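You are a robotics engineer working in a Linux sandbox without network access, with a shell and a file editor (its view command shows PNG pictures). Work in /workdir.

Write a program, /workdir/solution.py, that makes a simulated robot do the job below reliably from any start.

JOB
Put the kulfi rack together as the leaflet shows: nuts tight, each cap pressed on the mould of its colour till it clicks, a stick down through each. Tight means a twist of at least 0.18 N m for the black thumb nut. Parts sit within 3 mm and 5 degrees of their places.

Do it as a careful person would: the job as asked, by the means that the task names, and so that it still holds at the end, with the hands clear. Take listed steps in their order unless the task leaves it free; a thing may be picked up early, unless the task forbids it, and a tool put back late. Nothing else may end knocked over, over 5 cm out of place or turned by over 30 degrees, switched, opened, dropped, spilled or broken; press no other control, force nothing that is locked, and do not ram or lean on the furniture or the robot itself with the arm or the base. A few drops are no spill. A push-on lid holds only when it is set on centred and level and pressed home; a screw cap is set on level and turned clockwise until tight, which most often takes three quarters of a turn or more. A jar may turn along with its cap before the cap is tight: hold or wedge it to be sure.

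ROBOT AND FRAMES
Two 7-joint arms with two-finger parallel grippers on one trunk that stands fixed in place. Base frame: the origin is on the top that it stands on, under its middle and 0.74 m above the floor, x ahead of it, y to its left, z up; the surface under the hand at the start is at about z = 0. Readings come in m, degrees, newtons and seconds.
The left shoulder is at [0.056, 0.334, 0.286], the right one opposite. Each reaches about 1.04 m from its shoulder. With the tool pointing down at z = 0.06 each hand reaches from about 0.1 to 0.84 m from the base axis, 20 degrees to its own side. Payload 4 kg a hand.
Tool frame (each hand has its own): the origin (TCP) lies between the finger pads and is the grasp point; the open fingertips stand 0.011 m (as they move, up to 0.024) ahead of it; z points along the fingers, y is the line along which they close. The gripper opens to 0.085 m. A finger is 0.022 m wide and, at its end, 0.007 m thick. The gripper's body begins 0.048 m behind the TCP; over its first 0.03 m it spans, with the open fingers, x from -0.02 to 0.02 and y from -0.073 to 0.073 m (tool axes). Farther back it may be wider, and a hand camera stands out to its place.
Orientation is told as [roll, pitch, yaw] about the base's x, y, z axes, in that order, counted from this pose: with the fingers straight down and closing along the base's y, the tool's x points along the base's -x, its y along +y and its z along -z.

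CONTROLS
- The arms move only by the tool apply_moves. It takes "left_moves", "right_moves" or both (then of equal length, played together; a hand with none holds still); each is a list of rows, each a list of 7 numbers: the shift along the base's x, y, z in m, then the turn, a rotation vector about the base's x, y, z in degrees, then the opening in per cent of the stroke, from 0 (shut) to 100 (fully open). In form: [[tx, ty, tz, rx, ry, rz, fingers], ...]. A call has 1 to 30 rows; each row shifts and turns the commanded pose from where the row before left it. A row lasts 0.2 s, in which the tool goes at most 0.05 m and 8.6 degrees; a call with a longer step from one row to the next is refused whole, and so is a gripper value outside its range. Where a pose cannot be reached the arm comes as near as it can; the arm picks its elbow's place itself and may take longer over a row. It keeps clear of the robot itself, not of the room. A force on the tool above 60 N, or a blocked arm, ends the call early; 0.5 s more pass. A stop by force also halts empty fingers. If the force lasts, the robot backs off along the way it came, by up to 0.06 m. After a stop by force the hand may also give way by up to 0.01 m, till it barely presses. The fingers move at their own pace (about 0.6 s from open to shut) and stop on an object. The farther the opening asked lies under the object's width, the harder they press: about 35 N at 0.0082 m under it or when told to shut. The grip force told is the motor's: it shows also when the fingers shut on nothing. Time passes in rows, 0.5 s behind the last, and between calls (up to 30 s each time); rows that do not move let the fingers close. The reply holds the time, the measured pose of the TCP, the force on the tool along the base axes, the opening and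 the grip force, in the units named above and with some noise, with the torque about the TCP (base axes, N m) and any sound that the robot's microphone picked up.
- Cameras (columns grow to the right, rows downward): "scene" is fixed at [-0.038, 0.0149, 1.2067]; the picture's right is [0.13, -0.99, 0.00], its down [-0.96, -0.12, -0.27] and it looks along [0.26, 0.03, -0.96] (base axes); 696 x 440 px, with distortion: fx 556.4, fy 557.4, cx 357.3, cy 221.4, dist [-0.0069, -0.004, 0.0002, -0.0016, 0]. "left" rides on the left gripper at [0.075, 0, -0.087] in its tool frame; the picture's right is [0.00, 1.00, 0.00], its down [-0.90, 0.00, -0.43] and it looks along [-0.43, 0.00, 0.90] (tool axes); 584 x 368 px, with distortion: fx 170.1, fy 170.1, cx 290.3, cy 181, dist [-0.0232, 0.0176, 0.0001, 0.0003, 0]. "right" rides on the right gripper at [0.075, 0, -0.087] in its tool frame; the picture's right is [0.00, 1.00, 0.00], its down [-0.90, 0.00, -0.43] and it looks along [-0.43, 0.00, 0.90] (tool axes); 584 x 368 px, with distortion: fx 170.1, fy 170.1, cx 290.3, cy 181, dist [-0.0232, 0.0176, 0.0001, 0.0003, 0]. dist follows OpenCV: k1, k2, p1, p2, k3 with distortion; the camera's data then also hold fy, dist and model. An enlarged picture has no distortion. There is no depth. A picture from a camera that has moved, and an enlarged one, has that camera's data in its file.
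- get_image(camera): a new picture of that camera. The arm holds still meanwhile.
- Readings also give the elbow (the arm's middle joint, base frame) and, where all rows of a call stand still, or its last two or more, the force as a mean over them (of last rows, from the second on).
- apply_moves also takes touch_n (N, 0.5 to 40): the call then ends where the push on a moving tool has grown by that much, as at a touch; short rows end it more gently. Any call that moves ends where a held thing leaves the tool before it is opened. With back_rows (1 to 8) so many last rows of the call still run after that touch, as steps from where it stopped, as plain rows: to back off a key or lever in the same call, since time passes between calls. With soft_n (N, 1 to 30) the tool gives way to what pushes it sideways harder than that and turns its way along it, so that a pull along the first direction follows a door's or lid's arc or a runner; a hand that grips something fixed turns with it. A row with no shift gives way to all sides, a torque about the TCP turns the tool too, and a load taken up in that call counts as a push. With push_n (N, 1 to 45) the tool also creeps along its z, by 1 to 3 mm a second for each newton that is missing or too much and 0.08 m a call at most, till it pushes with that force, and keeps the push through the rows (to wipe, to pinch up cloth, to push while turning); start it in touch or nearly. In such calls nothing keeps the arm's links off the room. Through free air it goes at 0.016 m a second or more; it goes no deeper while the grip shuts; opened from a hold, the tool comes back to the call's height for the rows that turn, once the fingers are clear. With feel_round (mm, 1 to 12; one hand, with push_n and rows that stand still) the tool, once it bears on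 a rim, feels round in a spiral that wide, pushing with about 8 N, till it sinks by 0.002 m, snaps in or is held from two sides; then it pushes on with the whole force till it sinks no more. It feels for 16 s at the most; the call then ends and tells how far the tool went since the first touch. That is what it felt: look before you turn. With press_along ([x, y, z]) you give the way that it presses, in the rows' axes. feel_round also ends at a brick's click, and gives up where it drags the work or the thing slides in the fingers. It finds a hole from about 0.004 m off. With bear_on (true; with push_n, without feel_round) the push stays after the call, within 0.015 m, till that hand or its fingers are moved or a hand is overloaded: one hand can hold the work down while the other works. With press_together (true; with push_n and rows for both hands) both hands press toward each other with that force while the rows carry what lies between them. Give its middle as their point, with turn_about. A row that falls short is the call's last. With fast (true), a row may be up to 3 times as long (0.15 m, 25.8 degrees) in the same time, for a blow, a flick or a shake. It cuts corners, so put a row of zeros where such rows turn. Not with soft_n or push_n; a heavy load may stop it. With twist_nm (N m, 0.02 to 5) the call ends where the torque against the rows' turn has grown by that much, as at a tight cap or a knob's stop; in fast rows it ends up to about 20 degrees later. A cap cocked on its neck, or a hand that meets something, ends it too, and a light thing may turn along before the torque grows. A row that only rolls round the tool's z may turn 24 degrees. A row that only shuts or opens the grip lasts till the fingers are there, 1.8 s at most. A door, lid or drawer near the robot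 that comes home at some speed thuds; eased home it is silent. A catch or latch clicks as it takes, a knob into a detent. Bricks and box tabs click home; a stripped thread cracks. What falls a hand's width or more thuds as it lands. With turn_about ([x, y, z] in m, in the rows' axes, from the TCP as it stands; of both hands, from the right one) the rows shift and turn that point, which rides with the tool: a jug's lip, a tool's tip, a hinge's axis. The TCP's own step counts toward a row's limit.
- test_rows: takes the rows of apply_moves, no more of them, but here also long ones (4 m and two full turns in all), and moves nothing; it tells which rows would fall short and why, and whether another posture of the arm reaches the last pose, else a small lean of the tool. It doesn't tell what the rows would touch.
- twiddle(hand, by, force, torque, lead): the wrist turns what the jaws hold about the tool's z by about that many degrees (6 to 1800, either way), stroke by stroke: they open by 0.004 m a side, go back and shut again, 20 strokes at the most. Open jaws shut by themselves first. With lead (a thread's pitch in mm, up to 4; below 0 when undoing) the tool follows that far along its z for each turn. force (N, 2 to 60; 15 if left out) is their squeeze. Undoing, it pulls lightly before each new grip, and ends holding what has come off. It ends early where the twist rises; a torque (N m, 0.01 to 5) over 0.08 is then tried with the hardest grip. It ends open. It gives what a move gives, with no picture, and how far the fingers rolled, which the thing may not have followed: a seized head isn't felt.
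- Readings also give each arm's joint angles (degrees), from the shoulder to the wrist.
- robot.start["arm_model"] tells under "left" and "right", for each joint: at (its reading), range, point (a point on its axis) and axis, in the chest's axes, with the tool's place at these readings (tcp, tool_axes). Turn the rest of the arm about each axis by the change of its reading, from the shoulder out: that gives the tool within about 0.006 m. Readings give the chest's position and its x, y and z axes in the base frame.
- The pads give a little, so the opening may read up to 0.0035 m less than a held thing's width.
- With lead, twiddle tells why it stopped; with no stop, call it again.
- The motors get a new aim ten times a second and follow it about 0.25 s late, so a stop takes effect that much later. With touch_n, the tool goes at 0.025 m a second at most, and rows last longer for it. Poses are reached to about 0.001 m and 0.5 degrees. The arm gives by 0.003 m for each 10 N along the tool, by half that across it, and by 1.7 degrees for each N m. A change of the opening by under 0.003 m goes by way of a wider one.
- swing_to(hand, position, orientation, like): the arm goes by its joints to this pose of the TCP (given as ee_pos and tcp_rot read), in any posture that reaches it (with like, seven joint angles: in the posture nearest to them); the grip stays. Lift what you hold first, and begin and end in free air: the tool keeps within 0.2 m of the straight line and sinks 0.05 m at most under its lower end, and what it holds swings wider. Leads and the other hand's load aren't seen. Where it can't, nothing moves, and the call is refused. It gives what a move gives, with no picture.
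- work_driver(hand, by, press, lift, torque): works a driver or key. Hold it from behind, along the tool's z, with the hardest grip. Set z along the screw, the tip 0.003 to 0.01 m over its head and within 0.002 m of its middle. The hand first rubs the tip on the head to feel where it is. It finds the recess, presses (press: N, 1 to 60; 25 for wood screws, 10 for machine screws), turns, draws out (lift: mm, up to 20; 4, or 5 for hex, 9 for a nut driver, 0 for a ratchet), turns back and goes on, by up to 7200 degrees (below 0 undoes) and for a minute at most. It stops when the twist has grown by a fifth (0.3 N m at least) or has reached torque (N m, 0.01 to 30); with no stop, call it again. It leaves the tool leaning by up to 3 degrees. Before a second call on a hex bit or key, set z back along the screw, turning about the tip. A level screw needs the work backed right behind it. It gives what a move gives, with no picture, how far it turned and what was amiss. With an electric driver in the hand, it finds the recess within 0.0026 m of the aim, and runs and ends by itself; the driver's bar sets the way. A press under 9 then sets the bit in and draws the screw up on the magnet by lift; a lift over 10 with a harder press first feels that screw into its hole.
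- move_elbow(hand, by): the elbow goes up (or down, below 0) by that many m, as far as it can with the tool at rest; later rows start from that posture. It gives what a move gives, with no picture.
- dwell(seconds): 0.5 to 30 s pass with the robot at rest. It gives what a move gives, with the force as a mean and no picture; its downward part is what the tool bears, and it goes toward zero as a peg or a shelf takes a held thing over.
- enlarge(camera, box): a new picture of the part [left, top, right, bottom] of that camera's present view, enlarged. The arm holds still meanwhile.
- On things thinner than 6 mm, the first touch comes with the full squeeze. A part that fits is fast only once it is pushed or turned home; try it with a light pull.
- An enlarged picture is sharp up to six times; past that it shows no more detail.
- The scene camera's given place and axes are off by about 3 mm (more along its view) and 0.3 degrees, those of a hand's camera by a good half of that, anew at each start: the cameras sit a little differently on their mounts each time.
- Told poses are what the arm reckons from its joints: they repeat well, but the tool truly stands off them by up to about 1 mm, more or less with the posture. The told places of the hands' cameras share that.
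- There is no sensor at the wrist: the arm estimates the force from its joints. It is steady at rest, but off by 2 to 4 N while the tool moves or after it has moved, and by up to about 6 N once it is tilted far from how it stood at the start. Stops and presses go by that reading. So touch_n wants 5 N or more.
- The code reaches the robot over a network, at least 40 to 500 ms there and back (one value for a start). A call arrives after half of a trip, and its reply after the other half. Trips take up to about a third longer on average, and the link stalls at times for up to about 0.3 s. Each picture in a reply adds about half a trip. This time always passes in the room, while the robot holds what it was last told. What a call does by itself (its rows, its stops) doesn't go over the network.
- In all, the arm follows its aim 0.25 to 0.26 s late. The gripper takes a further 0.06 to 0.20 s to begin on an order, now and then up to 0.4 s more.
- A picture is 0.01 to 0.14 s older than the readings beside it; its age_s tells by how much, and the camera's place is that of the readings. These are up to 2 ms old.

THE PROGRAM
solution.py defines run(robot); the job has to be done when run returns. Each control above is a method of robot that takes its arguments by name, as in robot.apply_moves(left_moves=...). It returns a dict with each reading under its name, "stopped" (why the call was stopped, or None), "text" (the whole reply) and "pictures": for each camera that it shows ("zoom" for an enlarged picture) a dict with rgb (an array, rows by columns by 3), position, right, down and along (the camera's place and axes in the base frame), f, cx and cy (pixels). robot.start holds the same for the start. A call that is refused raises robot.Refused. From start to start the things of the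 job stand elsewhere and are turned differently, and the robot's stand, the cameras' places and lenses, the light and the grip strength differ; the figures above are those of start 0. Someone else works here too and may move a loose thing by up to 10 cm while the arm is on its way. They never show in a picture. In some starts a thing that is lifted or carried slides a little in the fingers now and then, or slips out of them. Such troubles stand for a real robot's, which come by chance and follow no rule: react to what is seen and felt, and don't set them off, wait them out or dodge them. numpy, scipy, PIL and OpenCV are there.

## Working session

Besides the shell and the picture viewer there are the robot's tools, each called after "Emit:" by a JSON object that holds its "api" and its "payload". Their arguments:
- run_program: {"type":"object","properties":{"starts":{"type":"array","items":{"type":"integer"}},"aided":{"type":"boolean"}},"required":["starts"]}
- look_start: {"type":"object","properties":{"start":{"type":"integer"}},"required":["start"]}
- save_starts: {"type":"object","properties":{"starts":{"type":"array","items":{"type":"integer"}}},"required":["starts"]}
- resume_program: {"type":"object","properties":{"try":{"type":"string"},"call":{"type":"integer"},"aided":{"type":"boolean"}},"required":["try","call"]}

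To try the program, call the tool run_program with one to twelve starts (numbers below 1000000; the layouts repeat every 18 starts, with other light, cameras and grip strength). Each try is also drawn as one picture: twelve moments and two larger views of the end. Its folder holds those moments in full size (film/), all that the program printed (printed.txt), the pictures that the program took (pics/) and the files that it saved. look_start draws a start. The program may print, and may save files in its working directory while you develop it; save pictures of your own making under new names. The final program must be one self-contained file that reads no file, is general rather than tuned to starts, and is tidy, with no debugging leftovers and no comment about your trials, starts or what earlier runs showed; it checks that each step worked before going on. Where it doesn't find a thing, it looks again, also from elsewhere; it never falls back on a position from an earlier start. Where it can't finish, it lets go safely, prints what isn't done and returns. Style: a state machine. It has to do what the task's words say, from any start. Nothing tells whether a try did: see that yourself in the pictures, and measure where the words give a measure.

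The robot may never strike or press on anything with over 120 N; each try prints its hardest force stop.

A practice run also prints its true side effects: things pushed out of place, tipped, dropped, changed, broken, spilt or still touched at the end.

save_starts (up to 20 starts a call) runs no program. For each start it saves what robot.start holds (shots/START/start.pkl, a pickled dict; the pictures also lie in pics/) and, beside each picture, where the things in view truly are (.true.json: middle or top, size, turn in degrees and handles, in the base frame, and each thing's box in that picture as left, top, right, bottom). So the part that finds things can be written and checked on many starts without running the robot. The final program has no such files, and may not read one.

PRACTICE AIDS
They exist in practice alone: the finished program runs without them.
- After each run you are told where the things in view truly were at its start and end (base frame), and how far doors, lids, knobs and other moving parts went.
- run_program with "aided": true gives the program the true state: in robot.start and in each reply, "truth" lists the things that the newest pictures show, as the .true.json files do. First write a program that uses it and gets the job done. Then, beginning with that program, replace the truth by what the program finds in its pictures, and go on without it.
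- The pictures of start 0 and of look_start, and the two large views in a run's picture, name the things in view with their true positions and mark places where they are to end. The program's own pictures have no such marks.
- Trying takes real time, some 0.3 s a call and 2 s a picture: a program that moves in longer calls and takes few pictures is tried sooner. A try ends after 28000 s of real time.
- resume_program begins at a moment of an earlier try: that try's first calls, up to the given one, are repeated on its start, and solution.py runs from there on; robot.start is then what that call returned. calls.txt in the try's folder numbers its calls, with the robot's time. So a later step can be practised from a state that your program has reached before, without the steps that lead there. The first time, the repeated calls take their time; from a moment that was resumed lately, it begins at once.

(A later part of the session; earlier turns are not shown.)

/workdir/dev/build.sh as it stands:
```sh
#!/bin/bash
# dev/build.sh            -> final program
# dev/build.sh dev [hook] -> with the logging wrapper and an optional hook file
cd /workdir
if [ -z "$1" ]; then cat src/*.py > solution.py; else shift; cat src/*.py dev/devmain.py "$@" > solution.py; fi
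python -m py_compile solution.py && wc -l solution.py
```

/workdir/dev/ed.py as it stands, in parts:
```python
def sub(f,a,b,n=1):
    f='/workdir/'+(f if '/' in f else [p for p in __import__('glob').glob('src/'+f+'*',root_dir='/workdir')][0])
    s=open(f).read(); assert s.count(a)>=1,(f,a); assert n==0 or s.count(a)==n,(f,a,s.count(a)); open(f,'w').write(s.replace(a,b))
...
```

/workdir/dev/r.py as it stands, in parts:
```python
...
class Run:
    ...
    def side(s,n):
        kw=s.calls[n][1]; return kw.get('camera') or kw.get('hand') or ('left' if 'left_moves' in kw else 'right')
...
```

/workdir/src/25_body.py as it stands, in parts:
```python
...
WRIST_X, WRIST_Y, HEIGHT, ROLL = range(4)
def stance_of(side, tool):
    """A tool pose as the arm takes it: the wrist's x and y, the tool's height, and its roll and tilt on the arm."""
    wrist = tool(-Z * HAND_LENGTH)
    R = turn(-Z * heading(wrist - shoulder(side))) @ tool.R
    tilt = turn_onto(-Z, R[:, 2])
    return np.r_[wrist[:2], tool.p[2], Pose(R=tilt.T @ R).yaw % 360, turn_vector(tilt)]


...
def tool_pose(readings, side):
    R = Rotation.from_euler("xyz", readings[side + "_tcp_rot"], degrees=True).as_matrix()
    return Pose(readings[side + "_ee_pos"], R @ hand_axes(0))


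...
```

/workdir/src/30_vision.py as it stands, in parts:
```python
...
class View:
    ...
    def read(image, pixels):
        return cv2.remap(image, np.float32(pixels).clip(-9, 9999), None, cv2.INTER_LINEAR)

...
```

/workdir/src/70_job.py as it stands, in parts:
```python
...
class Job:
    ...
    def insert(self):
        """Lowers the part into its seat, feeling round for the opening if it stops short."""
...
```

```bash
cd /workdir && cat src/70_job.py; cat dev/devmain.py dev/r.py dev/v.py dev/ed.py dev/h_twist.py
```

```text
# ----------------------------------------------------------------------------------------------- the job

MOST_TRIES, MOST_SURVEYS, MOST_SETBACKS = 8, 3, 60
FIRM, LIGHT = 8 * MM, 3.5 * MM  # how far under a part's width the fingers are told to close
PITCH, THREAD = 1 * MM, 6 * MM  # of the studs: a nut starts this far above its place
TIGHT = 0.25                    # N m
# Where a hand looks over its side of the table: x, y and yaw as for the left one. The second round is from elsewhere.
STATIONS = ([(0.3, y, 90) for y in (0.58, 0.39, 0.2, 0.01)],
            [(0.1, 0.62, 270), (0.33, 0.66, 270), (0.33, 0.42, 270), (0.33, 0.18, 270), (0.18, 0.1, 200)])


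class Step(Enum):
    PREPARE = auto()
    SURVEY = auto()
    CHOOSE = auto()
    REACH = auto()
    GRASP = auto()
    CARRY = auto()
    AIM = auto()
    INSERT = auto()
    SCREW = auto()
    PRESS = auto()
    SET_DOWN = auto()
    RELEASE = auto()
    VERIFY = auto()
    RECOVER = auto()
    FINISH = auto()
    DONE = auto()


class Job:
    """A state machine: each step is a method that does its part, checks it, and names the next step."""

    def __init__(self, robot):
        self.link = Link(robot)
        self.arms = {side: Arm(self.link, side) for side in SIDES}
        self.table = Table()
        self.seat = self.move = None  # the seat that is being filled, and the move that is under way
        self.laden = False
        self.shunned = []             # tool poses at which this seat's moves went wrong
        self.surveys = self.setbacks = 0

    def run(self):
        step = Step.PREPARE
        while step is not Step.DONE:
            try:
                step = getattr(self, step.name.lower())()
            except Setback as setback:
                print(f"{step.name.lower()}: {setback}")
                self.setbacks += 1
                step = Step.RECOVER if self.setbacks < MOST_SETBACKS else Step.FINISH

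    # ------------------------------------------------------------------------------ moving and looking

    @property
    def arm(self):
        return self.arms[self.move.side]

    def space(self, arm):
        if self.laden and arm is self.arm:
            part = self.move.part
            return Space(self.table, arm.side, self.move.hold.width, [part], (part.shape, self.move.grip))
        return Space(self.table, arm.side, arm.opening)

    def travel(self, arm, goal):
        legs = self.space(arm).route(arm.pose, goal)
        if legs is None:
            raise Setback(f"the {arm.side} arm has no clear way")
        arm.follow(legs)

    def rise(self, arm):
        """Lifts the hand straight up, out from among the things."""
        arm.go(self.space(arm).above(arm.pose))

    def park(self, arm):
        if rows_needed(arm.pose, rest_pose(arm.side)) > 1:
            self.travel(arm, rest_pose(arm.side))
        if not arm.elbow_is_up:
            arm.swing(rest_pose(arm.side))

    def hand_for(self, pose, like):
        return hand_pose(self.move.part.shape, pose, self.move.grip, like)

    @property
    def target(self):
        """The tool pose that has the held part where it is to go."""
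        return self.hand_for(self.move.spot or self.table.goal(self.seat), self.move.place)

    def check_grip(self):
        if not self.arm.holds(self.move.hold.width):
            raise Setback(f"the {self.seat.name} is not in the fingers")

    def view_of(self, thing):
        return self.arm.view(thing.pose(thing.shape.skin))

    def sight(self, thing, views, name, start=None):
        if not self.table.track(thing, views, start or thing.pose):
            raise Setback(f"the {name} is not where it was expected")

    def sight_part(self):
        """Looks closely at the part to be taken, and brings the grasp up to date."""
        move, part = self.move, self.move.part
        self.sight(part, [self.view_of(part)], self.seat.name)
        move.pick = off_the_floor(self.hand_for(part.pose, move.pick), move.hold.width, self.table.floor(part.pose.p))

    def sight_load(self, view):
        """Measures how the part lies in the fingers."""
        self.check_grip()
        move, tool = self.move, self.arm.pose
        between_pads = tool @ Pose(Z * (fingertip(move.hold.width) - 5 * MM))
        match = likelier(*(fit(move.part, tool @ move.grip, [view], shift, swing, frame=between_pads)
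                           for shift, swing in (((4, 0.6, 1), (0.5, 3, 0.5)), ((12, 1, 14), (1, 25, 1)))))
        if match.support > SEEN:
            move.grip = tool.inverse @ match.pose
        move.part.pose = tool @ move.grip

    def sight_seat(self):
        """Looks at the held part, the rack and whatever the part is to rest on."""
        seat, corners = self.seat, self.seat.shape.corners
        mouth = self.table.goal(seat).shifted(Z * seat.entry)(ring(28, 0))
        close = self.arm.view(np.vstack([(self.arm.pose @ self.move.grip)(corners), mouth]))
        self.sight_load(close)
        self.sight(self.table.rack, [close, self.view_of(self.table.rack)], "rack")
        if seat.below:
            self.sight(seat.below.part, [close], seat.below.name)

    # ------------------------------------------------------------------------------------------- steps

    def prepare(self):
        """Draws both hands back from under the shelf to their resting places, and trues their cameras."""
        for arm in sorted(self.arms.values(), key=lambda arm: -abs(arm.pose.p[1])):
            start = arm.pose
            arm.go(Pose([min(start.p[0], 0.3), start.p[1], 0.22], start.R))
            arm.swing(rest_pose(arm.side))
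            arm.true_camera()
        return Step.SURVEY

    def survey(self):
        """Looks over the whole table with both hands."""
        if self.surveys == MOST_SURVEYS:
            return Step.FINISH
        stations = STATIONS[self.surveys % 2]
        self.surveys += 1
        views = []
        for arm in sorted(self.arms.values(), key=lambda arm: abs(arm.pose.p[1])):
            arm.opening = STROKE
            for x, y, yaw in stations:
                station = Pose([x, y * SIDES[arm.side], 0.25], hand_axes(yaw * SIDES[arm.side]))
                legs = self.space(arm).route(arm.pose, station)
                if legs is not None:
                    arm.follow(legs)
                    views.append(arm.view())
            self.park(arm)
        self.table.review(views)
        return Step.CHOOSE

    def choose(self):
        """Takes the next seat in the leaflet's order, and plans the move of a part to it."""
        seat = next((seat for seat in self.table.seats if not seat.part), None)
        if seat is not self.seat:
            self.seat, self.shunned, self.surveys = seat, [], int(self.seat is None)
        if not seat or seat.tries >= MOST_TRIES:
            return Step.FINISH
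        parts = [part for part in self.table.loose_for(seat) if part.found]
        if not (parts and self.table.rack.found):
            return Step.SURVEY
        goal = self.table.goal(seat)
        for part in sorted(parts, key=lambda part: norm(part.pose.p - goal.p)):
            move = Planner(self.table, part, self.shunned).move_to(goal)
            if move:
                self.move = move
                seat.tries += 1
                return Step.REACH
        return Step.SURVEY

    def reach(self):
        """Brings the open fingers down round the part, looking twice on the way."""
        move, arm = self.move, self.arm
        for other in self.arms.values():
            if other is not arm or not other.elbow_is_up:
                self.park(other)
        arm.opening = move.hold.width + OPEN_BY
        self.travel(arm, self.space(arm).above(move.pick))
        if self.table.review([arm.view()], near=move.pick.p):
            raise Setback("things have been moved")
        self.sight_part()
        arm.go(move.pick.shifted(Z * (move.hold.bite + 15 * MM)))
        self.sight_part()
        arm.settle(move.pick.shifted(Z * (move.hold.bite + 5 * MM)), MM)
        if arm.lower(move.pick.p[2], 4 * MM) > 3 * MM and arm.lower(move.pick.p[2], 2 * MM) > 3 * MM:
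            raise Setback(f"the fingers met something over the {self.seat.name}")
        arm.settle(move.pick, 0.6 * MM)
        return Step.GRASP

    def grasp(self):
        """Closes the fingers and lifts the part, unless it sits on its seat already and only wants fastening."""
        move, arm, seat = self.move, self.arm, self.seat
        arm.set_fingers(move.hold.width - FIRM)
        self.check_grip()
        self.laden = True
        move.grip = arm.pose.inverse @ move.pick @ move.grip
        move.grip.p[1] = 0
        off_seat = move.part.pose.p - self.table.goal(seat).p
        if seat.shape in FASTENINGS and norm(off_seat[:2]) < 3 * MM and off_seat[2] < 5 * MM:
            return FASTENINGS[seat.shape]
        arm.play(arm.rows_along([[arm.pose.shifted(Z * 12 * MM)], [self.space(arm).above(move.pick)]]))
        return Step.CARRY

    def carry(self):
        """Brings the part over the place where it is to go."""
        self.check_grip()
        self.travel(self.arm, self.space(self.arm).above(self.target, self.seat.entry))
        self.check_grip()
        return Step.SET_DOWN if self.move.spot else Step.AIM

    def aim(self):
        """Measures the part and its seat with the same camera, from near by."""
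        arm, seat = self.arm, self.seat
        if seat.shape is GUIDE:
            # The guide hides the base from the camera, so the hand steps aside to look.
            space = self.space(arm)
            asides = [arm.pose @ Pose(Y * by * sign) for by in (0.09, 0.06) for sign in (1, -1)]
            self.travel(arm, next((pose for pose in asides if space.route(arm.pose, pose)), arm.pose))
            self.sight_seat()
            self.travel(arm, self.space(arm).above(self.target, seat.entry))
            self.sight_load(arm.view((arm.pose @ self.move.grip)(GUIDE.corners)))
        else:
            self.sight_seat()
            arm.go(self.target.shifted(Z * (seat.entry + 18 * MM)))
            self.sight_seat()
        return Step.INSERT

    def insert(self):
        """Lowers the part into its seat, feeling round for the opening if it stops short."""
        arm, seat, target = self.arm, self.seat, self.target
        self.link.heard = ""
        arm.settle(target.shifted(Z * (seat.entry + 3 * MM)), 0.35 * MM if seat.shape in (GUIDE, NUT) else 0.6 * MM)
        self.check_grip()
        home = target.p[2] + THREAD * (seat.shape is NUT)
        allowed = 5 * MM if seat.shape is CAP else 2 * MM
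        if seat.entry > 0.02:
            arm.lower(home + 6 * MM, 4.5 * MM)
        for spiral in (0, 0, 3):
            if spiral:
                arm.play([arm.row()] * 2, push_n=8, feel_round=spiral, press_along=[0, 0, -1])
            arm.lower(home - 2.5 * MM, 1.5 * MM)
            if arm.pose.p[2] - home < allowed:
                return FASTENINGS.get(seat.shape, Step.RELEASE)
        raise Setback(f"the {self.seat.name} does not go down into its seat")

    def screw(self):
        """Turns the nut down stroke by stroke until the twist is felt twice in a firm grip."""
        arm, move, place = self.arm, self.move, self.arm.pose
        self.laden = False
        top = stance_of(arm.side, move.place)[ROLL]
        arc = Space(self.table, arm.side, move.hold.width + OPEN_BY, [move.part]).free_arc(move.place)
        lowest = min(place.p[2], max(place.p[2] - THREAD, self.target.p[2] - MM))
        turned = stance_of(arm.side, place)[ROLL] - top + arc
        arm.play(arm.rows_rolling(turned, 10), push_n=5, twist_nm=2 * TIGHT)
        felt = 0
        while turned < 1.7 * 360 * THREAD / PITCH:
            firm = felt or turned > 0.8 * 360 * (place.p[2] - lowest) / PITCH
            centre = place.at_height(max(lowest, place.p[2] - (turned + arc / 2) / 360 * PITCH))
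            arm.play(arm.rows_opening(move.hold.width + 10 * MM)
                     + arm.rows_rolling(stance_of(arm.side, arm.pose)[ROLL] - top))
            level_hand = np.r_[centre.p - arm.pose.p, turn_vector(turn_onto(arm.pose.axis, -Z))]
            arm.play([arm.row(level_hand)] + arm.rows_opening(move.hold.width - (FIRM if firm else LIGHT)))
            self.check_grip()
            stopped = arm.play(arm.rows_rolling(arc, 9.6 if firm else 23.5), twist_nm=TIGHT)
            stroke = top - stance_of(arm.side, arm.pose)[ROLL]
            turned += stroke
            if stopped and firm:
                arm.play(arm.rows_rolling(12, 4.5), twist_nm=2 * TIGHT)
                if felt and stroke < 60:
                    return Step.RELEASE
            felt = stopped
        raise Setback(f"the {self.seat.name} does not come tight")

    def press(self):
        """Presses the cap on, harder each time, until it clicks."""
        for force in (12, 20, 30, 40):
            self.arm.play([self.arm.row()] * 3, push_n=force, press_along=[0, 0, -1])
            if "snap" in self.link.heard or "click" in self.link.heard:
                return Step.RELEASE
        self.laden = False
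        raise Setback(f"the {self.seat.name} has not clicked")

    def set_down(self):
        """Stands the part on a free spot of the table."""
        arm, part = self.arm, self.move.part
        self.sight_load(arm.view((arm.pose @ self.move.grip)(part.shape.corners)))
        arm.go(self.target.shifted(Z * 15 * MM))
        if arm.lower(self.target.p[2] - MM, 2 * MM) > 5 * MM:
            raise Setback("the spot on the table is not free")
        return Step.RELEASE

    def release(self):
        """Opens the fingers and lifts them clear."""
        arm, move = self.arm, self.move
        move.part.pose = arm.pose @ move.grip
        self.laden = False
        arm.set_fingers(move.hold.width + OPEN_BY)
        self.rise(arm)
        return Step.CHOOSE if move.spot else Step.VERIFY

    def verify(self):
        """Looks whether the part sits in its place."""
        table, seat, part = self.table, self.seat, self.move.part
        views = [self.arm.view(table.goal(seat)(part.shape.corners)), self.view_of(table.rack)]
        if seat.shape is not GUIDE:
            self.sight(table.rack, views, "rack")
        goal = table.goal(seat)
        self.sight(part, views[:1], seat.name, goal)
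        if not sits(part, goal):
            raise Setback(f"the {seat.name} does not sit in its place")
        seat.part = part
        if seat.shape is GUIDE:
            table.join_guide(part)
        return Step.CHOOSE

    def recover(self):
        """Lifts the hand clear. A part that is still held is tried again; otherwise the hand looks round."""
        if not self.move:
            return Step.SURVEY
        arm, move = self.arm, self.move
        self.laden = self.laden and arm.holds(move.hold.width)
        if not self.laden:
            arm.set_fingers(min(STROKE, max(move.hold.width, arm.reading("width")) + OPEN_BY))
        self.rise(arm)
        self.table.review([arm.view()], near=arm.pose.p, held=move.part if self.laden else None)
        if not self.laden:
            return Step.CHOOSE
        self.seat.tries += 1
        return Step.CARRY if self.seat.tries < MOST_TRIES else Step.FINISH

    def finish(self):
        """Puts down what is still held, takes the hands away and tells what is left undone."""
        for arm in self.arms.values():
            try:
                self.park(arm)
            except Setback as setback:
                print(f"finish: {setback}")
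        undone = [seat.name for seat in self.table.seats if not seat.part]
        print("Not done: " + ", ".join(undone) if undone else "The kulfi rack is put together.")
        return Step.DONE


FASTENINGS = {NUT: Step.SCREW, CAP: Step.PRESS}


def run(robot):
    Job(robot).run()


# ======================================================================================= DEV WRAPPER
import pickle, time, traceback, base64, zlib, io
np.set_printoptions(precision=1, suppress=True, linewidth=200)
NM = {v: k for k, v in list(globals().items()) if isinstance(v, Shape)}
_LOG = None
def log(*a):
    global _LOG
    if _LOG is None: _LOG = open('log.txt', 'w')
    print(*a, file=_LOG, flush=True)
_print = print
def fp(p): return f"{np.round(p.p*1000,1)} yaw {p.yaw:.1f} tilt {p.tilt:.1f}"
class _P(pickle.Pickler):
    def persistent_id(s, o):
        if isinstance(o, Shape): return NM[o]
        if isinstance(o, type) and globals().get(o.__name__) is o: return o.__name__
class _U(pickle.Unpickler):
    def persistent_load(s, n): return globals()[n]
def dump_state(job):
    f = io.BytesIO(); d = {k: v for k, v in job.__dict__.items() if k not in ('link', 'arms')}
    _P(f).dump((d, {s: {k: v for k, v in a.__dict__.items() if k not in ('link', 'lens')} for s, a in job.arms.items()})); return zlib.compress(f.getvalue())
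def load_state(job, b):
    d, arms = _U(io.BytesIO(zlib.decompress(b))).load(); job.__dict__.update(d)
    for s in arms: job.arms[s].__dict__.update(arms[s])
class Rec:
    def __init__(s, robot):
        s.r = robot; s.start = robot.start; s.Refused = robot.Refused; s.n = 0; s.f = open('rec.pkl', 'wb'); s.truth = None; s.t = 0
        s.put('start', {}, robot.start)
    def put(s, name, kw, r):
        r = dict(r); r['pictures'] = {c: {k: v for k, v in p.items() if k != 'rgb'} for c, p in r.get('pictures', {}).items()}
        pickle.dump((s.n, name, kw, r), s.f); s.f.flush()
    def __getattr__(s, name):
        def f(**kw):
            s.n += 1
            try: r = getattr(s.r, name)(**kw)
            except s.Refused as e:
                s.put(name, kw, {'refused': str(e)}); raise
            s.put(name, kw, r); s.t = r.get('t', s.t)
            if r.get('truth'): s.truth = r['truth']
            g = {k: v for k, v in kw.items() if not k.endswith('_moves')}
            if name != 'enlarge' and (r.get('stopped') or r.get('heard') or g):
                h = kw.get('hand') or ('left' if 'left_moves' in kw else 'right')
                log(f"    #{s.n} {name} {g if name=='apply_moves' else ''} -> {fp(tool_pose(r,h))} F {r[h+'_contact_force']} w {r[h+'_width']} g {r[h+'_gripper_force']} q3 {r[h+'_joint angles'][2]} heard {r.get('heard')} stop {(r.get('stopped') or '')[:150]}")
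            return r
        return f
REC = None
def vs_truth(thing, pose):
    if not (REC and REC.truth): return ''
    T = REC.truth['things'] if isinstance(REC.truth, dict) else REC.truth
    m = pose(thing.shape.middle); t = min(T, key=lambda t: norm(m - t['centre']))
    return f"| {t['name']} err {np.round((m - t['centre'])*1000,1)} tilt {t.get('tilt')}" if norm(m - t['centre']) < .03 else '| no truth near'
def _wrap(cls, name, after):
    old = getattr(cls, name)
    def f(self, *a, **k):
        t0 = time.process_time(); r = old(self, *a, **k); after(self, r, time.process_time() - t0, *a, **k); return r
    setattr(cls, name, f)
_fit = fit; _quiet = [0]
def fit(thing, start, views, shift, swing, others=(), frame=None):
    m = _fit(thing, start, views, shift, swing, others, frame)
    if not _quiet[0]: log(f"      #{REC.n if REC else 0} fit {NM.get(thing.shape,'pads')} {thing.look} {shift} s {m.support:.2f} n {m.shown} d {np.round((m.pose(thing.shape.middle)-start(thing.shape.middle))*1000,1)} {fp(m.pose)} {vs_truth(thing, m.pose)}")
    return m
_review = Table.review
def review(self, views, *a, **k):
    before = {t: (t.found, t.pose) for t in self.things}; _quiet[0] += 1; t0 = time.process_time()
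    try: r = _review(self, views, *a, **k)
    finally: _quiet[0] -= 1
    for t in self.things:
        if before[t] != (t.found, t.pose) or not t.found:
            _quiet[0] += 1; s = follow_up(t, t.pose, views, self.others(t)).support if t.found else 0; _quiet[0] -= 1
            log('    review', NM[t.shape], t.look, f"{fp(t.pose)} s {s:.2f}" if t.found else 'MISSING')
    log(f'    review took {time.process_time()-t0:.1f}')
    return r
Table.review = review
_wrap(Planner, 'move_to', lambda s, m, dt, *a: log(f"    plan {dt:.1f}s", m and f"{m.side} cost {m.cost:.1f} w {m.hold.width} pick {fp(m.pick)} place {fp(m.place)} spot {m.spot and fp(m.spot)}"))
def _step(name):
    old = getattr(Job, name)
    def f(self):
        log(f"[{REC.t:.0f}s #{REC.n}] {name.upper()} {self.seat.name if self.seat else ''}")
        pickle.dump((REC.n, 'STATE', name, dump_state(self)), REC.f)
        if HOOK:
            r = HOOK(self, name)
            if r: return r
        try: return old(self)
        except Setback as e:
            log('  !! SETBACK', e, {s: a.reading('joint angles').tolist() for s, a in self.arms.items()}); _print(f'[{REC.t:.0f}s #{REC.n}]', end=' '); raise
    setattr(Job, name, f)
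for _s in Step:
    if _s is not Step.DONE: _step(_s.name.lower())
HOOK = None; RESUME = None
def run(robot):
    global REC
    REC = Rec(robot)
    try:
        if RESUME:
            REC.start = dict(REC.start, pictures={s: dict(f=170.1, cx=290.3, cy=181., rgb=np.zeros((368, 584, 3))) for s in SIDES})
            job = Job(REC); load_state(job, base64.b64decode(RESUME[1])); job.prepare = lambda: Step[RESUME[0].upper()]
        else: job = Job(REC)
        job.run()
    except Exception:
        log(traceback.format_exc()); _print(traceback.format_exc()[-900:])
    _print('t', REC.t, 'calls', REC.n, 'cpu', round(time.process_time()))
# helpers for recorded runs
exec(open('/workdir/dev/v.py').read())
import io,zlib,json,os,base64
NM={v:k for k,v in list(globals().items()) if isinstance(v,Shape)}
def fp(p): return f"{np.round(p.p*1000,1)} yaw {p.yaw:.1f} tilt {p.tilt:.1f}"
class _U(pickle.Unpickler):
    def persistent_load(s,n): return globals()[n]
class Run:
    def __init__(s,d):
        s.d=glob.glob(f'/workdir/runs/*{d}')[-1]; s.calls={}; s.states=[]; f=open(s.d+'/rec.pkl','rb'); s.pic={}
        pics=sorted(glob.glob(s.d+'/pics/*_zoom.png'),key=lambda p:int(os.path.basename(p).split('_')[0]))
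        while True:
            try: n,name,kw,r=pickle.load(f)
            except Exception: break
            if name=='STATE': s.states.append((n,kw,r)); continue
            s.calls[n]=(name,kw,r)
            if name=='enlarge' and 'refused' not in r and len(s.pic)<len(pics): s.pic[n]=pics[len(s.pic)]
    def readings(s,n):
        while 'left_ee_pos' not in s.calls[n][2]: n-=1
        return s.calls[n][2]
    def state(s,n):
        k,name,b=[x for x in s.states if x[0]<=n][-1]; d,arms=_U(io.BytesIO(zlib.decompress(b))).load(); d['arms']=arms; d['step']=name; d['n']=k; return d
    def picture(s,n): return dict(s.calls[n][2]['pictures']['zoom'],rgb=cv2.imread(s.pic[n])[...,::-1])
    def side(s,n):
        kw=s.calls[n][1]; return kw.get('camera') or kw.get('hand') or ('left' if 'left_moves' in kw else 'right')
    def tool(s,n): return tool_pose(s.readings(n),s.side(n))
    def view(s,n,off=None):
        h=s.side(n); off=s.state(max(n,12))['arms'][h]['eye_offset'] if off is None else off
        return View(s.picture(n),h,Pose(s.tool(n).R@off),robot_solids(s.readings(n),h))
    def truth(s,n):
        T=s.calls[n][2].get('truth') or []; return T['things'] if isinstance(T,dict) else T
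    def show(s,a,b):
        for n in range(a,b+1):
            name,kw,r=s.calls[n]; h=s.side(n)
            if name=='enlarge': print(n,'enlarge'); continue
            if 'refused' in r: print(n,name,r); continue
            rows=np.array(kw.get(h+'_moves',[[0]*7]))
            print(n,h[0],len(rows),(rows[:,:3].sum(0)*1e3).round(1),rows[:,3:6].sum(0).round(),round(rows[-1,6]),'->',fp(tool_pose(r,h)),np.round(r[h+'_joint angles']).astype(int),'F',r[h+'_contact_force'],r[h+'_width'],[l[:260] for l in r['text'].split('\n') if not l.startswith(('left','right','chest','t:'))] or '')
import glob,pickle,time,sys
for f in sorted(glob.glob('/workdir/src/*.py')): exec(compile(open(f).read(),f,'exec'))
np.set_printoptions(precision=4,suppress=True,linewidth=200)
def load(f,off=None,cover=True):
    p=pickle.load(open(f,'rb')); st=p['state']
    cam=min(SIDES,key=lambda s:norm(tool_pose(st,s)(EYE.p)-p['position']))
    if p['position'][2]>.8: cam='scene'
    corr=Pose() if cam=='scene' or off is None else Pose(tool_pose(st,cam).R@off[cam])
    v=View(p,cam,corr,robot_solids(st,cam) if cover else ()); v.p=p; v.cam=cam; return v
def draw(view,items,scale=1,others=()):
    im=cv2.resize(np.uint8(view.rgb*255*(0.6+0.4*view.clear[...,None])+(1-view.clear[...,None])*[0,0,50]),None,fx=scale,fy=scale,interpolation=cv2.INTER_CUBIC)
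    for t,pose in items:
        for v,pts,out in visible_edges(t,pose,[view],[o for o in others if o is not t]):
            for u in (v.project(pts)+.5)*scale-.5: cv2.circle(im,tuple(int(round(x)) for x in u),0,(255,0,0) if t.look not in('pink','orange') else (0,255,255),-1)
    return im
def save(ims,n=3,f='/workdir/dev/g.png'):
    h=max(i.shape[0] for i in ims); w=max(i.shape[1] for i in ims); W=np.zeros((h*((len(ims)+n-1)//n),w*min(n,len(ims)),3),np.uint8)
    for k,i in enumerate(ims): W[k//n*h:k//n*h+i.shape[0],k%n*w:k%n*w+i.shape[1]]=i
    cv2.imwrite(f,W[...,::-1])
def offsets(d):
    off={}
    for h in SIDES:
        ps=[pickle.load(open(f'/workdir/runs/{d}/f_{h}100_{s}.pkl','rb')) for s in(-1,1)]
        off[h]=-fit(Thing(pads(ps[0]['state'][h+'_width']),'dark'),Pose(),[View(p,h,tool_pose(p['state'],h).inverse) for p in ps],(6,6,6),(0,0,0)).pose.p
    return off
def ortho(v,frame,z,hx,hy,res=.5,tick=20):
    xs=np.arange(-hx,hx,res); ys=np.arange(hy,-hy,-res); G=np.stack([*np.meshgrid(xs,ys),np.full((len(ys),len(xs)),z)],-1)*MM
    im=np.uint8(v.read(v.rgb,v.project(frame(G)))**.8*255).copy()
    for x in range(-hx//tick*tick,hx,tick):
        cv2.putText(im,str(x),(int((x+hx)/res),10),0,.33,(255,255,0))
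        for y in range(-hy//tick*tick,hy,tick): cv2.drawMarker(im,(int((x+hx)/res),int((hy-y)/res)),(255,0,0),cv2.MARKER_CROSS,5)
    for y in range(-hy//tick*tick,hy,tick): cv2.putText(im,str(y),(0,int((hy-y)/res)),0,.33,(255,255,0))
    return im
def sub(f,a,b,n=1):
    f='/workdir/'+(f if '/' in f else [p for p in __import__('glob').glob('src/'+f+'*',root_dir='/workdir')][0])
    s=open(f).read(); assert s.count(a)>=1,(f,a); assert n==0 or s.count(a)==n,(f,a,s.count(a)); open(f,'w').write(s.replace(a,b))
def between(f,a,b,new):
    f='/workdir/'+(f if '/' in f else [p for p in __import__('glob').glob('src/'+f+'*',root_dir='/workdir')][0])
    s=open(f).read(); i=s.index(a); j=s.index(b,i+1) if b else len(s); open(f,'w').write(s[:i]+new+s[j:])
def run(robot):
    global REC
    REC = Rec(robot); REC.start = dict(REC.start, pictures={s: dict(f=170.1, cx=290.3, cy=181., rgb=np.zeros((368, 584, 3))) for s in SIDES})
    job = Job(REC); a = job.arms['right']; L = job.link
    roll = lambda: stance_of('right', a.pose)[ROLL]
    tq = lambda n: [L.call('dwell', seconds=.5)['right_ft_torque'][2] for _ in range(n)]
    def nut():
        T = L.call('get_image', camera='right')['truth']; T = T['things'] if isinstance(T, dict) else T
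        return [t['yaw'] for t in T if 'nut' in t['name'] and t['centre'][2] > .05]
    a.set_fingers(.036)
    for k, (ang, sq) in enumerate([(60, 8), (60, 8), (40, 8), (15, 8), (15, 8), (15, 8), (15, 8), (20, 8), (30, 8), (60, 8), (30, 12), (60, 12), (30, 25), (30, 3.5), (30, 6)]):
        a.play(a.rows_rolling(roll() - 230, 12)); a.set_fingers(.0255 - sq * MM); g = a.reading('gripper_force')
        a.play(a.rows_rolling(ang, 4.5)); t = [float(a.reading('ft_torque')[2])] + tq(3); y = roll()
        a.set_fingers(.036); u = [float(a.reading('ft_torque')[2])] + tq(2)
        print(ang, sq, g, t, u, 'diff', round(np.mean(t[1:]) - np.mean(u[1:]), 2), 'spring', round(y - roll(), 1), nut(), L.heard)
```

```bash
cd /workdir && python - <<'E'
import sys; sys.path.insert(0,'dev')
from ed import *
sub('dev/devmain.py',"if name != 'enlarge' and","if name not in ('enlarge', 'get_image') and")
E
dev/build.sh dev dev/h_twist.py; ls runs | tail -8; sed -n 1,60p runs/018_start8/log.txt | cut -c1-220 | tail -25; sed -n 92,104p runs/018_start8/calls.txt | cut -c1-200
```

```text
1627 solution.py
016_start3
016_start4
016_start6
017_start11
018_start14
018_start8
019_start8
020_start8
[83s #35] GRASP guide
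[86s #37] CARRY guide
[90s #38] AIM guide
      #40 fit GUIDE bright (4, 0.6, 1) s 0.72 n 202 d [ 0.2 -1.1 -0.6] [ 268.1 -117.1  107.7] yaw 88.5 tilt 3.2 | holed guide err [ 0.1 -1.2 -0.3] tilt 3
      #40 fit GUIDE bright (12, 1, 14) s 0.74 n 203 d [ 0.2 -1.  -1. ] [ 268.2 -117.   107.3] yaw 88.5 tilt 3.1 | holed guide err [ 0.2 -1.1 -0.7] tilt 3
      #41 fit BASE bright (8, 8, 3) s 0.69 n 668 d [ 1.3 -1.8 -0.3] [ 359.2 -120.2   -0.6] yaw -91.3 tilt 0.0 | kulfi rack base err [ 0.2 -0.2 -0.3] tilt 0
      #43 fit GUIDE bright (4, 0.6, 1) s 0.63 n 201 d [-0.1  0.3 -0. ] [ 359.8 -119.9  107.8] yaw 88.6 tilt 0.5 | holed guide err [-0.2 -0.9 -0.2] tilt 0
      #43 fit GUIDE bright (12, 1, 14) s 0.63 n 201 d [-0.2  0.2  0. ] [ 359.8 -119.9  107.8] yaw 88.6 tilt 0.6 | holed guide err [-0.2 -0.9 -0.2] tilt 0
[94s #43] INSERT guide
    #51 apply_moves {'touch_n': 7} -> [ 359.1 -119.7   66.1] yaw 88.6 tilt 178.0 F [-0.2, -0.6, 2.2] w 0.056 g 37.9 q3 -20.3 heard None stop stopped in row 13 (right hand): the force on the tool changed by as much as was
[104s #51] RELEASE guide
[106s #53] VERIFY guide
      #55 fit GUIDE bright (8, 8, 3) s 0.74 n 348 d [0.5 0.  0.2] [ 359.7 -120.2   48.7] yaw -91.3 tilt 0.0 | holed guide err [ 0.7 -0.2 -0.3] tilt 0
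      #55 fit GUIDE bright (10, 10, 10) s 0.75 n 348 d [0.5 0.  0.3] [ 359.7 -120.2   48.8] yaw -91.3 tilt 0.1 | holed guide err [ 0.7 -0.2 -0.2] tilt 0
[106s #55] CHOOSE guide
    plan 0.7s right cost 2.6 w 0.025500000000000002 pick [ 420.2 -520.9   36. ] yaw 152.2 tilt 180.0 place [361.9   4.7  84.5] yaw 0.2 tilt 180.0 spot None
[106s #55] REACH first nut
    review took 0.2
      #58 fit NUT black (8, 8, 1) s 0.49 n 101 d [ 2.1 -0.7 -0.1] [ 422.3 -521.6    3.8] yaw -0.0 tilt 0.0 | black thumb nut err [ 0.3  0.4 -0.2] tilt 0
      #58 fit NUT black (10, 10, 10) s 0.54 n 101 d [ 1.  -0.3 -3.1] [ 421.3 -521.2    0.9] yaw -0.2 tilt 0.8 | black thumb nut err [-0.8  0.7 -3.1] tilt 0
      #60 fit NUT black (8, 8, 1) s 0.53 n 101 d [ 0.4 -0.4  0.1] [ 422.7 -522.     3.9] yaw -0.0 tilt 0.0 | black thumb nut err [ 0.7 -0.  -0.1] tilt 0
      #60 fit NUT black (10, 10, 10) s 0.56 n 101 d [ 1.1 -0.8  1.3] [ 423.1 -522.3    5.2] yaw -0.3 tilt 2.1 | black thumb nut err [ 1.4 -0.5  1.2] tilt 0
    #62 apply_moves {'touch_n': 7} -> [ 422.5 -522.5   36.4] yaw 152.0 tilt 179.9 F [0.9, 1.4, 0.1] w 0.0416 g 0.0 q3 -27.4 heard None stop 
[118s #63] GRASP first nut
[121s #65] CARRY first nut
92 189.6 s apply_moves
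93 194.2 s apply_moves
94 195.6 s apply_moves
95 202.3 s apply_moves
96 208.0 s apply_moves
97 209.3 s apply_moves
98 214.3 s apply_moves
99 219.0 s apply_moves
100 220.5 s apply_moves
101 227.5 s apply_moves
102 229.5 s apply_moves
103 233.1 s apply_moves
104 234.4 s apply_moves
```

Emit:
{"api": "resume_program", "payload": {"try": "018_start8", "call": 98, "aided": true}}

```text
start 8: the program ran to its end; ended at 414 s after 151 calls; force stops 0; side effects: none; picture: runs/021_start8/film.png
truly, at the start (base frame, m): kulfi rack base middle [0.359, -0.12, 0.031], turned -91.0 degrees; holed guide middle [0.272, -0.46, 0.022], turned -87.0 degrees; pink kulfi mould middle [0.456, 0.274, 0.035], turned 119.0 degrees; bamboo stick middle [0.341, -0.346, 0.069], turned -87.0 degrees; green kulfi mould middle [0.413, 0.086, 0.039], turned 31.0 degrees; bamboo stick middle [0.345, -0.386, 0.069], turned -87.0 degrees; orange kulfi mould middle [0.241, -0.107, 0.035], turned 67.0 degrees; bamboo stick middle [0.348, -0.427, 0.069], turned -87.0 degrees; blue kulfi mould middle [0.47, 0.19, 0.035], turned -15.0 degrees; bamboo stick middle [0.35, -0.467, 0.069], turned -87.0 degrees; black thumb nut middle [0.572, -0.523, 0.009], turned -95.0 degrees; black thumb nut middle [0.422, -0.522, 0.013], turned -154.0 degrees; pink mould cap middle [0.292, 0.22, 0.016], turned -90.0 degrees; green mould cap middle [0.295, 0.129, 0.016], turned 113.0 degrees; orange mould cap middle [0.196, 0.38, 0.012], turned 169.0 degrees; blue mould cap middle [0.107, 0.216, 0.012], turned 38.0 degrees
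truly, at the end (base frame, m): kulfi rack base middle [0.359, -0.119, 0.031], turned -91.0 degrees; holed guide middle [0.359, -0.119, 0.051], turned -91.0 degrees; pink kulfi mould middle [0.456, 0.274, 0.035], turned 119.0 degrees; green kulfi mould middle [0.413, 0.086, 0.039], turned 31.0 degrees; orange kulfi mould middle [0.241, -0.107, 0.035], turned 67.0 degrees; bamboo stick middle [0.348, -0.427, 0.069], turned -87.0 degrees; blue kulfi mould middle [0.47, 0.19, 0.035], turned -15.0 degrees; bamboo stick middle [0.35, -0.467, 0.069], turned -87.0 degrees; black thumb nut middle [0.572, -0.523, 0.009], turned -95.0 degrees; black thumb nut middle [0.362, 0.006, 0.062], turned 18.0 degrees; pink mould cap middle [0.292, 0.22, 0.016], turned -90.0 degrees; green mould cap middle [0.295, 0.129, 0.016], turned 113.0 degrees; orange mould cap middle [0.196, 0.38, 0.012], turned 169.0 degrees; blue mould cap middle [0.107, 0.216, 0.012], turned 38.0 degrees; black tray middle [0.339, 0.185, 0.006], turned -90.0 degrees; leaflet middle [0.598, -0.223, 0.133], turned -90.0 degrees
60 8 37.2 [0.08, 0.08, 0.07, 0.06] [0.07, 0.08, 0.07] diff -0.01 spring -0.2 [-104.0] 
60 8 37.2 [0.02, -0.06, -0.05, -0.05] [-0.01, -0.03, -0.03] diff -0.02 spring 0.0 [-163.0] 
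40 8 27.4 [0.17, 0.11, 0.11, 0.11] [0.14, 0.15, 0.17] diff -0.05 spring 0.0 [158.0] 
15 8 37.1 [0.17, 0.16, 0.16, 0.17] [0.17, 0.17, 0.16] diff -0.0 spring 0.5 [143.0] 
15 8 29.3 [0.22, 0.21, 0.19, 0.2] [0.22, 0.23, 0.24] diff -0.03 spring 0.0 [128.0] 
15 8 37.4 [0.1, 0.09, 0.09, 0.09] [0.1, 0.08, 0.09] diff 0.01 spring 0.0 [113.0] 
15 8 30.0 [0.0, -0.04, 0.0, 0.0] [-0.01, -0.01, -0.01] diff -0.0 spring 0.0 [98.0] 
20 8 37.0 [0.03, 0.0, -0.01, 0.01] [0.04, 0.06, 0.04] diff -0.05 spring 0.5 [78.0] 
30 8 33.2 [0.07, 0.07, 0.0, 0.08] [0.07, 0.09, 0.1] diff -0.04 spring -0.0 [51.0] 
60 8 30.2 [0.3, 0.27, 0.27, 0.18] [0.04, 0.04, 0.04] diff 0.2 spring 0.0 [25.0] 
30 12 38.3 [0.09, 0.07, -0.08, 0.03] [0.13, 0.12, 0.12] diff -0.11 spring -0.5 [19.0] 
60 12 37.2 [0.15, 0.0, -0.04, 0.0] [0.0, -0.01, -0.04] diff 0.01 spring 0.0 [18.0] 
30 25 37.6 [0.22, 0.2, 0.19, -0.06] [0.04, 0.05, 0.07] diff 0.05 spring 0.1 [18.0] 
30 3.5 14.3 [0.06, 0.08, 0.09, 0.09] [0.09, 0.08, 0.1] diff -0.0 spring 0.0 [18.0] 
30 6 21.8 [0.15, 0.1, 0.16, 0.13] [0.22, 0.22, 0.2] diff -0.08 spring 0.0 [18.0]
```

```bash
cd /workdir
export OMP_NUM_THREADS=1; python - <<'E'
exec(open('dev/r.py').read())
for d in ('018_start8','018_start14'):
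    r=Run(d)
    S=[(n,s) for n,s,_ in r.states]
    for k,(n,s) in enumerate(S):
        if s=='screw':
            print(d,n,S[k+1])
            for m in range(n,S[k+1][0]+1):
                name,kw,x=r.calls[m]; h=r.side(m)
                rows=np.array(kw[h+'_moves'])
                if abs(rows[:,5].sum())>10: print('  ',m,h[0],len(rows),round(x['t']),'roll',round(stance_of(h,tool_pose(x,h))[ROLL]),np.round(x[h+'_joint angles']).astype(int),np.round(x[h+'_elbow'],2),np.round(tool_pose(x,h).p*1e3,1),'STOP' if x['stopped'] else '')
E
```

```text
018_start8 79 (106, 'release')
   80 r 27 146 roll 42 [  46   35   -2  103    2   42 -139] [ 0.23 -0.16  0.63] [362.3   5.2  90. ] 
   81 r 13 152 roll 312 [  7  63 -78 102  66  74  77] [ 0.43 -0.29  0.48] [361.6   4.9  89.3] 
   83 r 12 158 roll 42 [ 87  52  67 104 -54  64 -90] [0.08 0.   0.54] [361.9   5.4  88.5] 
   84 r 13 163 roll 313 [  9  58 -70 101  59  67  83] [ 0.41 -0.28  0.52] [362.3   5.7  89.4] 
   86 r 12 168 roll 42 [ 88  52  69 105 -55  64 -88] [0.08 0.01 0.54] [361.    5.4  88.6] 
   87 r 13 173 roll 313 [ 10  56 -67 102  57  65  84] [ 0.4  -0.28  0.53] [361.6   5.2  88.8] 
   89 r 12 179 roll 42 [ 88  53  70 105 -56  65 -88] [0.08 0.01 0.54] [361.6   6.1  88.1] 
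   90 r 13 184 roll 313 [  9  59 -72 102  61  68  81] [ 0.41 -0.29  0.51] [362.    5.6  88.5] 
   92 r 12 190 roll 42 [ 87  50  65 105 -53  61 -90] [ 0.08 -0.    0.55] [360.8   5.5  86.9] 
   93 r 13 194 roll 313 [ 10  57 -69 102  59  65  82] [ 0.4  -0.28  0.52] [362.    5.4  87.5] 
   95 r 12 202 roll 42 [ 87  50  65 105 -53  61 -90] [ 0.09 -0.    0.55] [361.1   5.6  86.3] 
   96 r 13 208 roll 312 [ 10  56 -67 101  57  64  83] [ 0.4  -0.28  0.53] [361.3   5.7  86.6] 
   98 r 12 214 roll 42 [ 88  53  69 105 -56  64 -88] [0.08 0.01 0.53] [362.1   5.4  85.3] 
   99 r 13 219 roll 312 [ 12  53 -62 102  54  61  86] [ 0.39 -0.27  0.55] [362.6   4.9  86.7] 
   101 r 29 228 roll 148 [ 33  38 -21 102  18  44 -48] [ 0.28 -0.2   0.62] [362.1   5.3  85.2] STOP
   102 r 3 230 roll 137 [ 36  37 -18 102  15  43 -57] [ 0.27 -0.19  0.62] [362.    5.3  85.2] 
   103 r 9 233 roll 312 [  8  61 -74 102  63  70  79] [ 0.42 -0.29  0.49] [361.7   5.9  84.2] 
   105 r 29 236 roll 279 [ 10  57 -68 101  59  66  49] [ 0.41 -0.28  0.52] [362.2   5.3  85.5] STOP
   106 r 3 238 roll 267 [ 11  55 -66 101  57  64  39] [ 0.4  -0.28  0.53] [362.1   5.2  85.5] 
018_start8 146 (176, 'release')
   147 r 27 300 roll 40 [  37   23   26  130  -19   30 -119] [ 0.2  -0.23  0.67] [ 355.2 -244.7   89.8] 
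   148 r 13 305 roll 310 [-31  47 -74 128  61  55  66] [ 0.32 -0.49  0.58] [ 355.1 -242.8   89.1] 
   150 r 12 312 roll 40 [ 69  46  81 131 -58  56 -74] [ 0.18 -0.05  0.57] [ 355.  -243.6   88.1] 
   151 r 13 317 roll 310 [-31  45 -72 128  59  53  68] [ 0.31 -0.49  0.59] [ 354.  -243.2   89.8] 
   153 r 12 323 roll 40 [ 66  40  73 132 -54  49 -79] [ 0.18 -0.08  0.61] [ 355.2 -244.1   87.9] 
   154 r 13 329 roll 309 [-32  49 -76 128  61  57  64] [ 0.32 -0.51  0.57] [ 354.1 -244.3   89.3] 
   156 r 12 334 roll 39 [ 68  44  77 131 -56  54 -78] [ 0.18 -0.06  0.58] [ 356.2 -243.2   86.9] 
   157 r 13 339 roll 310 [-32  48 -75 128  61  56  66] [ 0.32 -0.5   0.57] [ 355. -243.   88.] 
   159 r 12 345 roll 40 [ 60  33  61 132 -47  41 -88] [ 0.18 -0.13  0.64] [ 354.4 -244.    87.1] 
   160 r 13 350 roll 310 [-30  43 -69 129  58  50  69] [ 0.3  -0.48  0.6 ] [ 354.1 -244.1   87.5] 
   162 r 12 357 roll 40 [ 66  41  74 132 -55  50 -78] [ 0.18 -0.08  0.6 ] [ 355.1 -243.5   85.9] 
   163 r 13 362 roll 310 [-31  44 -70 128  58  50  69] [ 0.3  -0.49  0.59] [ 355.1 -243.9   87.1] 
   165 r 29 373 roll 39 [  21   22    5  130   -4   27 -136] [ 0.21 -0.28  0.67] [ 354.6 -242.9   85.3] 
   166 r 13 378 roll 310 [-34  59 -85 128  67  67  58] [ 0.35 -0.54  0.51] [ 354.9 -243.1   87.1] 
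   168 r 29 387 roll 40 [   0   24  -20  129   17   29 -157] [ 0.23 -0.33  0.67] [ 354.5 -243.5   85.4] 
   169 r 13 392 roll 310 [-32  74 -98 128  72  86  50] [ 0.39 -0.56  0.41] [ 353.6 -243.2   85.3] 
   171 r 29 396 roll 291 [-33  71 -96 128  71  83  33] [ 0.39 -0.55  0.43] [ 355.1 -243.7   85.9] STOP
   172 r 3 397 roll 280 [-33  69 -94 128  70  80  23] [ 0.38 -0.55  0.44] [ 354.8 -243.3   85.9] 
   173 r 3 399 roll 309 [-32  75 -99 128  72  88  49] [ 0.4  -0.55  0.4 ] [ 354.8 -243.4   85.7] 
   175 r 29 402 roll 309 [-32  74 -99 129  72  86  48] [ 0.39 -0.56  0.41] [ 354.7 -243.4   85.8] STOP
   176 r 3 403 roll 297 [-32  73 -98 128  72  85  38] [ 0.39 -0.55  0.42] [ 354.3 -243.4   85.8] 
018_start14 76 (106, 'release')
   77 r 27 130 roll 46 [  38   36   -6  101    5   44 -138] [ 0.26 -0.18  0.63] [396.2 -20.2  90.2] 
   78 r 13 136 roll 315 [  2  69 -84 100  70  80  79] [ 0.45 -0.33  0.44] [394.  -18.1  86.9] 
   80 r 12 139 roll 236 [ 22  40 -33 101  28  47  31] [ 0.31 -0.24  0.61] [396.2 -17.8  88.8] STOP
   81 r 5 141 roll 315 [  6  55 -65 100  56  64  88] [ 0.4  -0.3   0.53] [396.7 -17.5  89. ] 
   83 r 29 150 roll 45 [  45   35    3  102   -2   43 -133] [ 0.24 -0.16  0.63] [393.4 -20.3  88.7] 
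   84 r 13 155 roll 316 [  2  69 -84 100  70  81  79] [ 0.45 -0.33  0.44] [394.5 -19.   90.2] 
   86 r 12 160 roll 46 [ 81  50  64 103 -52  62 -88] [ 0.12 -0.01  0.55] [394.4 -18.4  87.1] 
   87 r 13 165 roll 316 [  5  58 -69 100  59  68  87] [ 0.41 -0.31  0.51] [396.3 -18.6  88.6] 
   89 r 12 171 roll 46 [ 84  54  72 104 -57  67 -84] [0.11 0.01 0.53] [392.8 -19.   87.5] 
   90 r 13 176 roll 316 [  6  55 -65 101  56  63  89] [ 0.4  -0.31  0.53] [394.2 -18.6  88.7] 
   92 r 12 181 roll 46 [ 82  51  66 103 -53  62 -87] [ 0.12 -0.    0.54] [394.7 -17.7  86.2] 
   93 r 13 186 roll 316 [  6  56 -67 100  58  65  88] [ 0.41 -0.31  0.52] [395.2 -18.5  86.7] 
   95 r 12 192 roll 45 [ 84  55  72 104 -57  67 -84] [0.11 0.02 0.52] [394.5 -18.7  86.4] 
   96 r 13 196 roll 316 [  5  57 -68 101  59  66  87] [ 0.41 -0.31  0.52] [395.1 -18.3  87.2] 
   98 r 29 204 roll 46 [  42   36   -2  102    1   42 -134] [ 0.25 -0.17  0.63] [394.7 -18.1  84.7] 
   99 r 13 209 roll 316 [  3  64 -77 100  65  74  82] [ 0.44 -0.32  0.48] [394.8 -18.7  86.1] 
   101 r 29 216 roll 99 [  23   40  -30  101   26   46 -104] [ 0.31 -0.23  0.61] [395.6 -18.6  84.6] STOP
   102 r 3 217 roll 95 [  24   40  -28  101   25   45 -107] [ 0.3  -0.23  0.61] [394.9 -18.2  84.6] STOP
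   103 r 11 221 roll 316 [  2  69 -83 101  71  80  79] [ 0.45 -0.32  0.44] [394.8 -18.1  84.6] 
   105 r 29 224 roll 301 [  3  67 -81 100  68  78  66] [ 0.44 -0.32  0.46] [395.8 -18.8  86. ] STOP
   106 r 3 225 roll 297 [  3  66 -80 100  67  77  62] [ 0.44 -0.32  0.46] [394.7 -18.1  85.9] STOP
018_start14 138 (149, 'release')
   139 r 28 274 roll 46 [  24   30   23  118  -22   42 -112] [ 0.25 -0.25  0.65] [ 401.2 -270.2   87.1] 
   140 r 13 279 roll 316 [-40  61 -81 117  60  68  75] [ 0.34 -0.57  0.49] [ 400.4 -268.1   85.1] 
   142 r 12 284 roll 42 [ 59  45  75 124 -55  56 -79] [ 0.22 -0.07  0.58] [ 401.5 -267.5   89.7] 
   143 r 13 288 roll 316 [-35  49 -72 122  59  57  77] [ 0.31 -0.52  0.57] [ 401.2 -268.3   91.7] 
   145 r 12 292 roll 227 [  2  26 -11 122   8  32  40] [ 0.24 -0.33  0.66] [ 401.9 -267.1   89.3] STOP
   146 r 5 294 roll 316 [-36  50 -72 121  59  57  77] [ 0.31 -0.52  0.56] [ 402.3 -267.    89. ] 
   148 r 29 297 roll 292 [-34  45 -66 121  54  53  57] [ 0.3  -0.5   0.59] [ 401.3 -267.9   91. ] STOP
   149 r 3 298 roll 280 [-32  43 -64 121  52  50  48] [ 0.3  -0.49  0.6 ] [ 401.3 -267.9   90.9] 
018_start14 168 (194, 'release')
   169 r 14 329 roll 52 [  23   26   15  122   -8   34 -119] [ 0.23 -0.26  0.66] [ 401.  -268.6   88.9] 
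   170 r 13 334 roll 321 [-34  58 -80 120  65  69  76] [ 0.34 -0.54  0.52] [ 403.  -267.1   87.5] 
   172 r 12 338 roll 230 [ -4  28 -20 122  17  34  33] [ 0.25 -0.35  0.66] [ 401.7 -267.9   87.3] STOP
   173 r 5 340 roll 321 [-36  57 -80 121  65  67  76] [ 0.34 -0.55  0.52] [ 401.  -266.7   87.5] 
   175 r 29 350 roll 52 [  -2   27  -15  122   12   33 -139] [ 0.25 -0.34  0.66] [ 402.8 -267.4   87.9] 
   176 r 13 355 roll 321 [-38  64 -87 120  68  74  73] [ 0.35 -0.57  0.48] [ 402.9 -267.7   89.5] 
   178 r 12 361 roll 50 [ 59  47  75 124 -56  57 -70] [ 0.23 -0.07  0.57] [ 403.3 -266.8   86.2] 
   179 r 13 366 roll 322 [-36  52 -74 121  61  60  81] [ 0.32 -0.53  0.55] [ 403.6 -266.8   88.2] 
   181 r 12 372 roll 51 [ 58  45  73 124 -55  55 -70] [ 0.23 -0.08  0.58] [ 402.8 -267.    85.7] 
   182 r 13 376 roll 322 [-35  50 -72 121  60  58  82] [ 0.32 -0.52  0.56] [ 402.6 -267.2   86.9] 
   184 r 12 382 roll 51 [ 58  45  72 124 -55  55 -70] [ 0.23 -0.08  0.58] [ 403.6 -266.3   85.5] 
   185 r 13 386 roll 322 [-35  51 -73 121  60  58  82] [ 0.32 -0.52  0.56] [ 402.9 -266.5   86.7] 
   187 r 12 392 roll 51 [ 58  45  74 124 -56  56 -69] [ 0.23 -0.08  0.58] [ 403.  -265.6   86.9] 
   188 r 13 398 roll 322 [-35  49 -70 121  59  56  83] [ 0.31 -0.52  0.57] [ 403.4 -266.4   85.9] 
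   190 r 12 400 roll 314 [-32  46 -65 121  56  52  78] [ 0.31 -0.5   0.58] [ 400.  -266.2   83.8] STOP
   193 r 29 404 roll 311 [-32  45 -64 121  55  51  76] [ 0.3  -0.49  0.59] [ 402.3 -267.4   84.9] STOP
   194 r 3 405 roll 300 [-31  43 -61 121  53  49  67] [ 0.3  -0.48  0.6 ] [ 402.  -267.5   84.8] 
```

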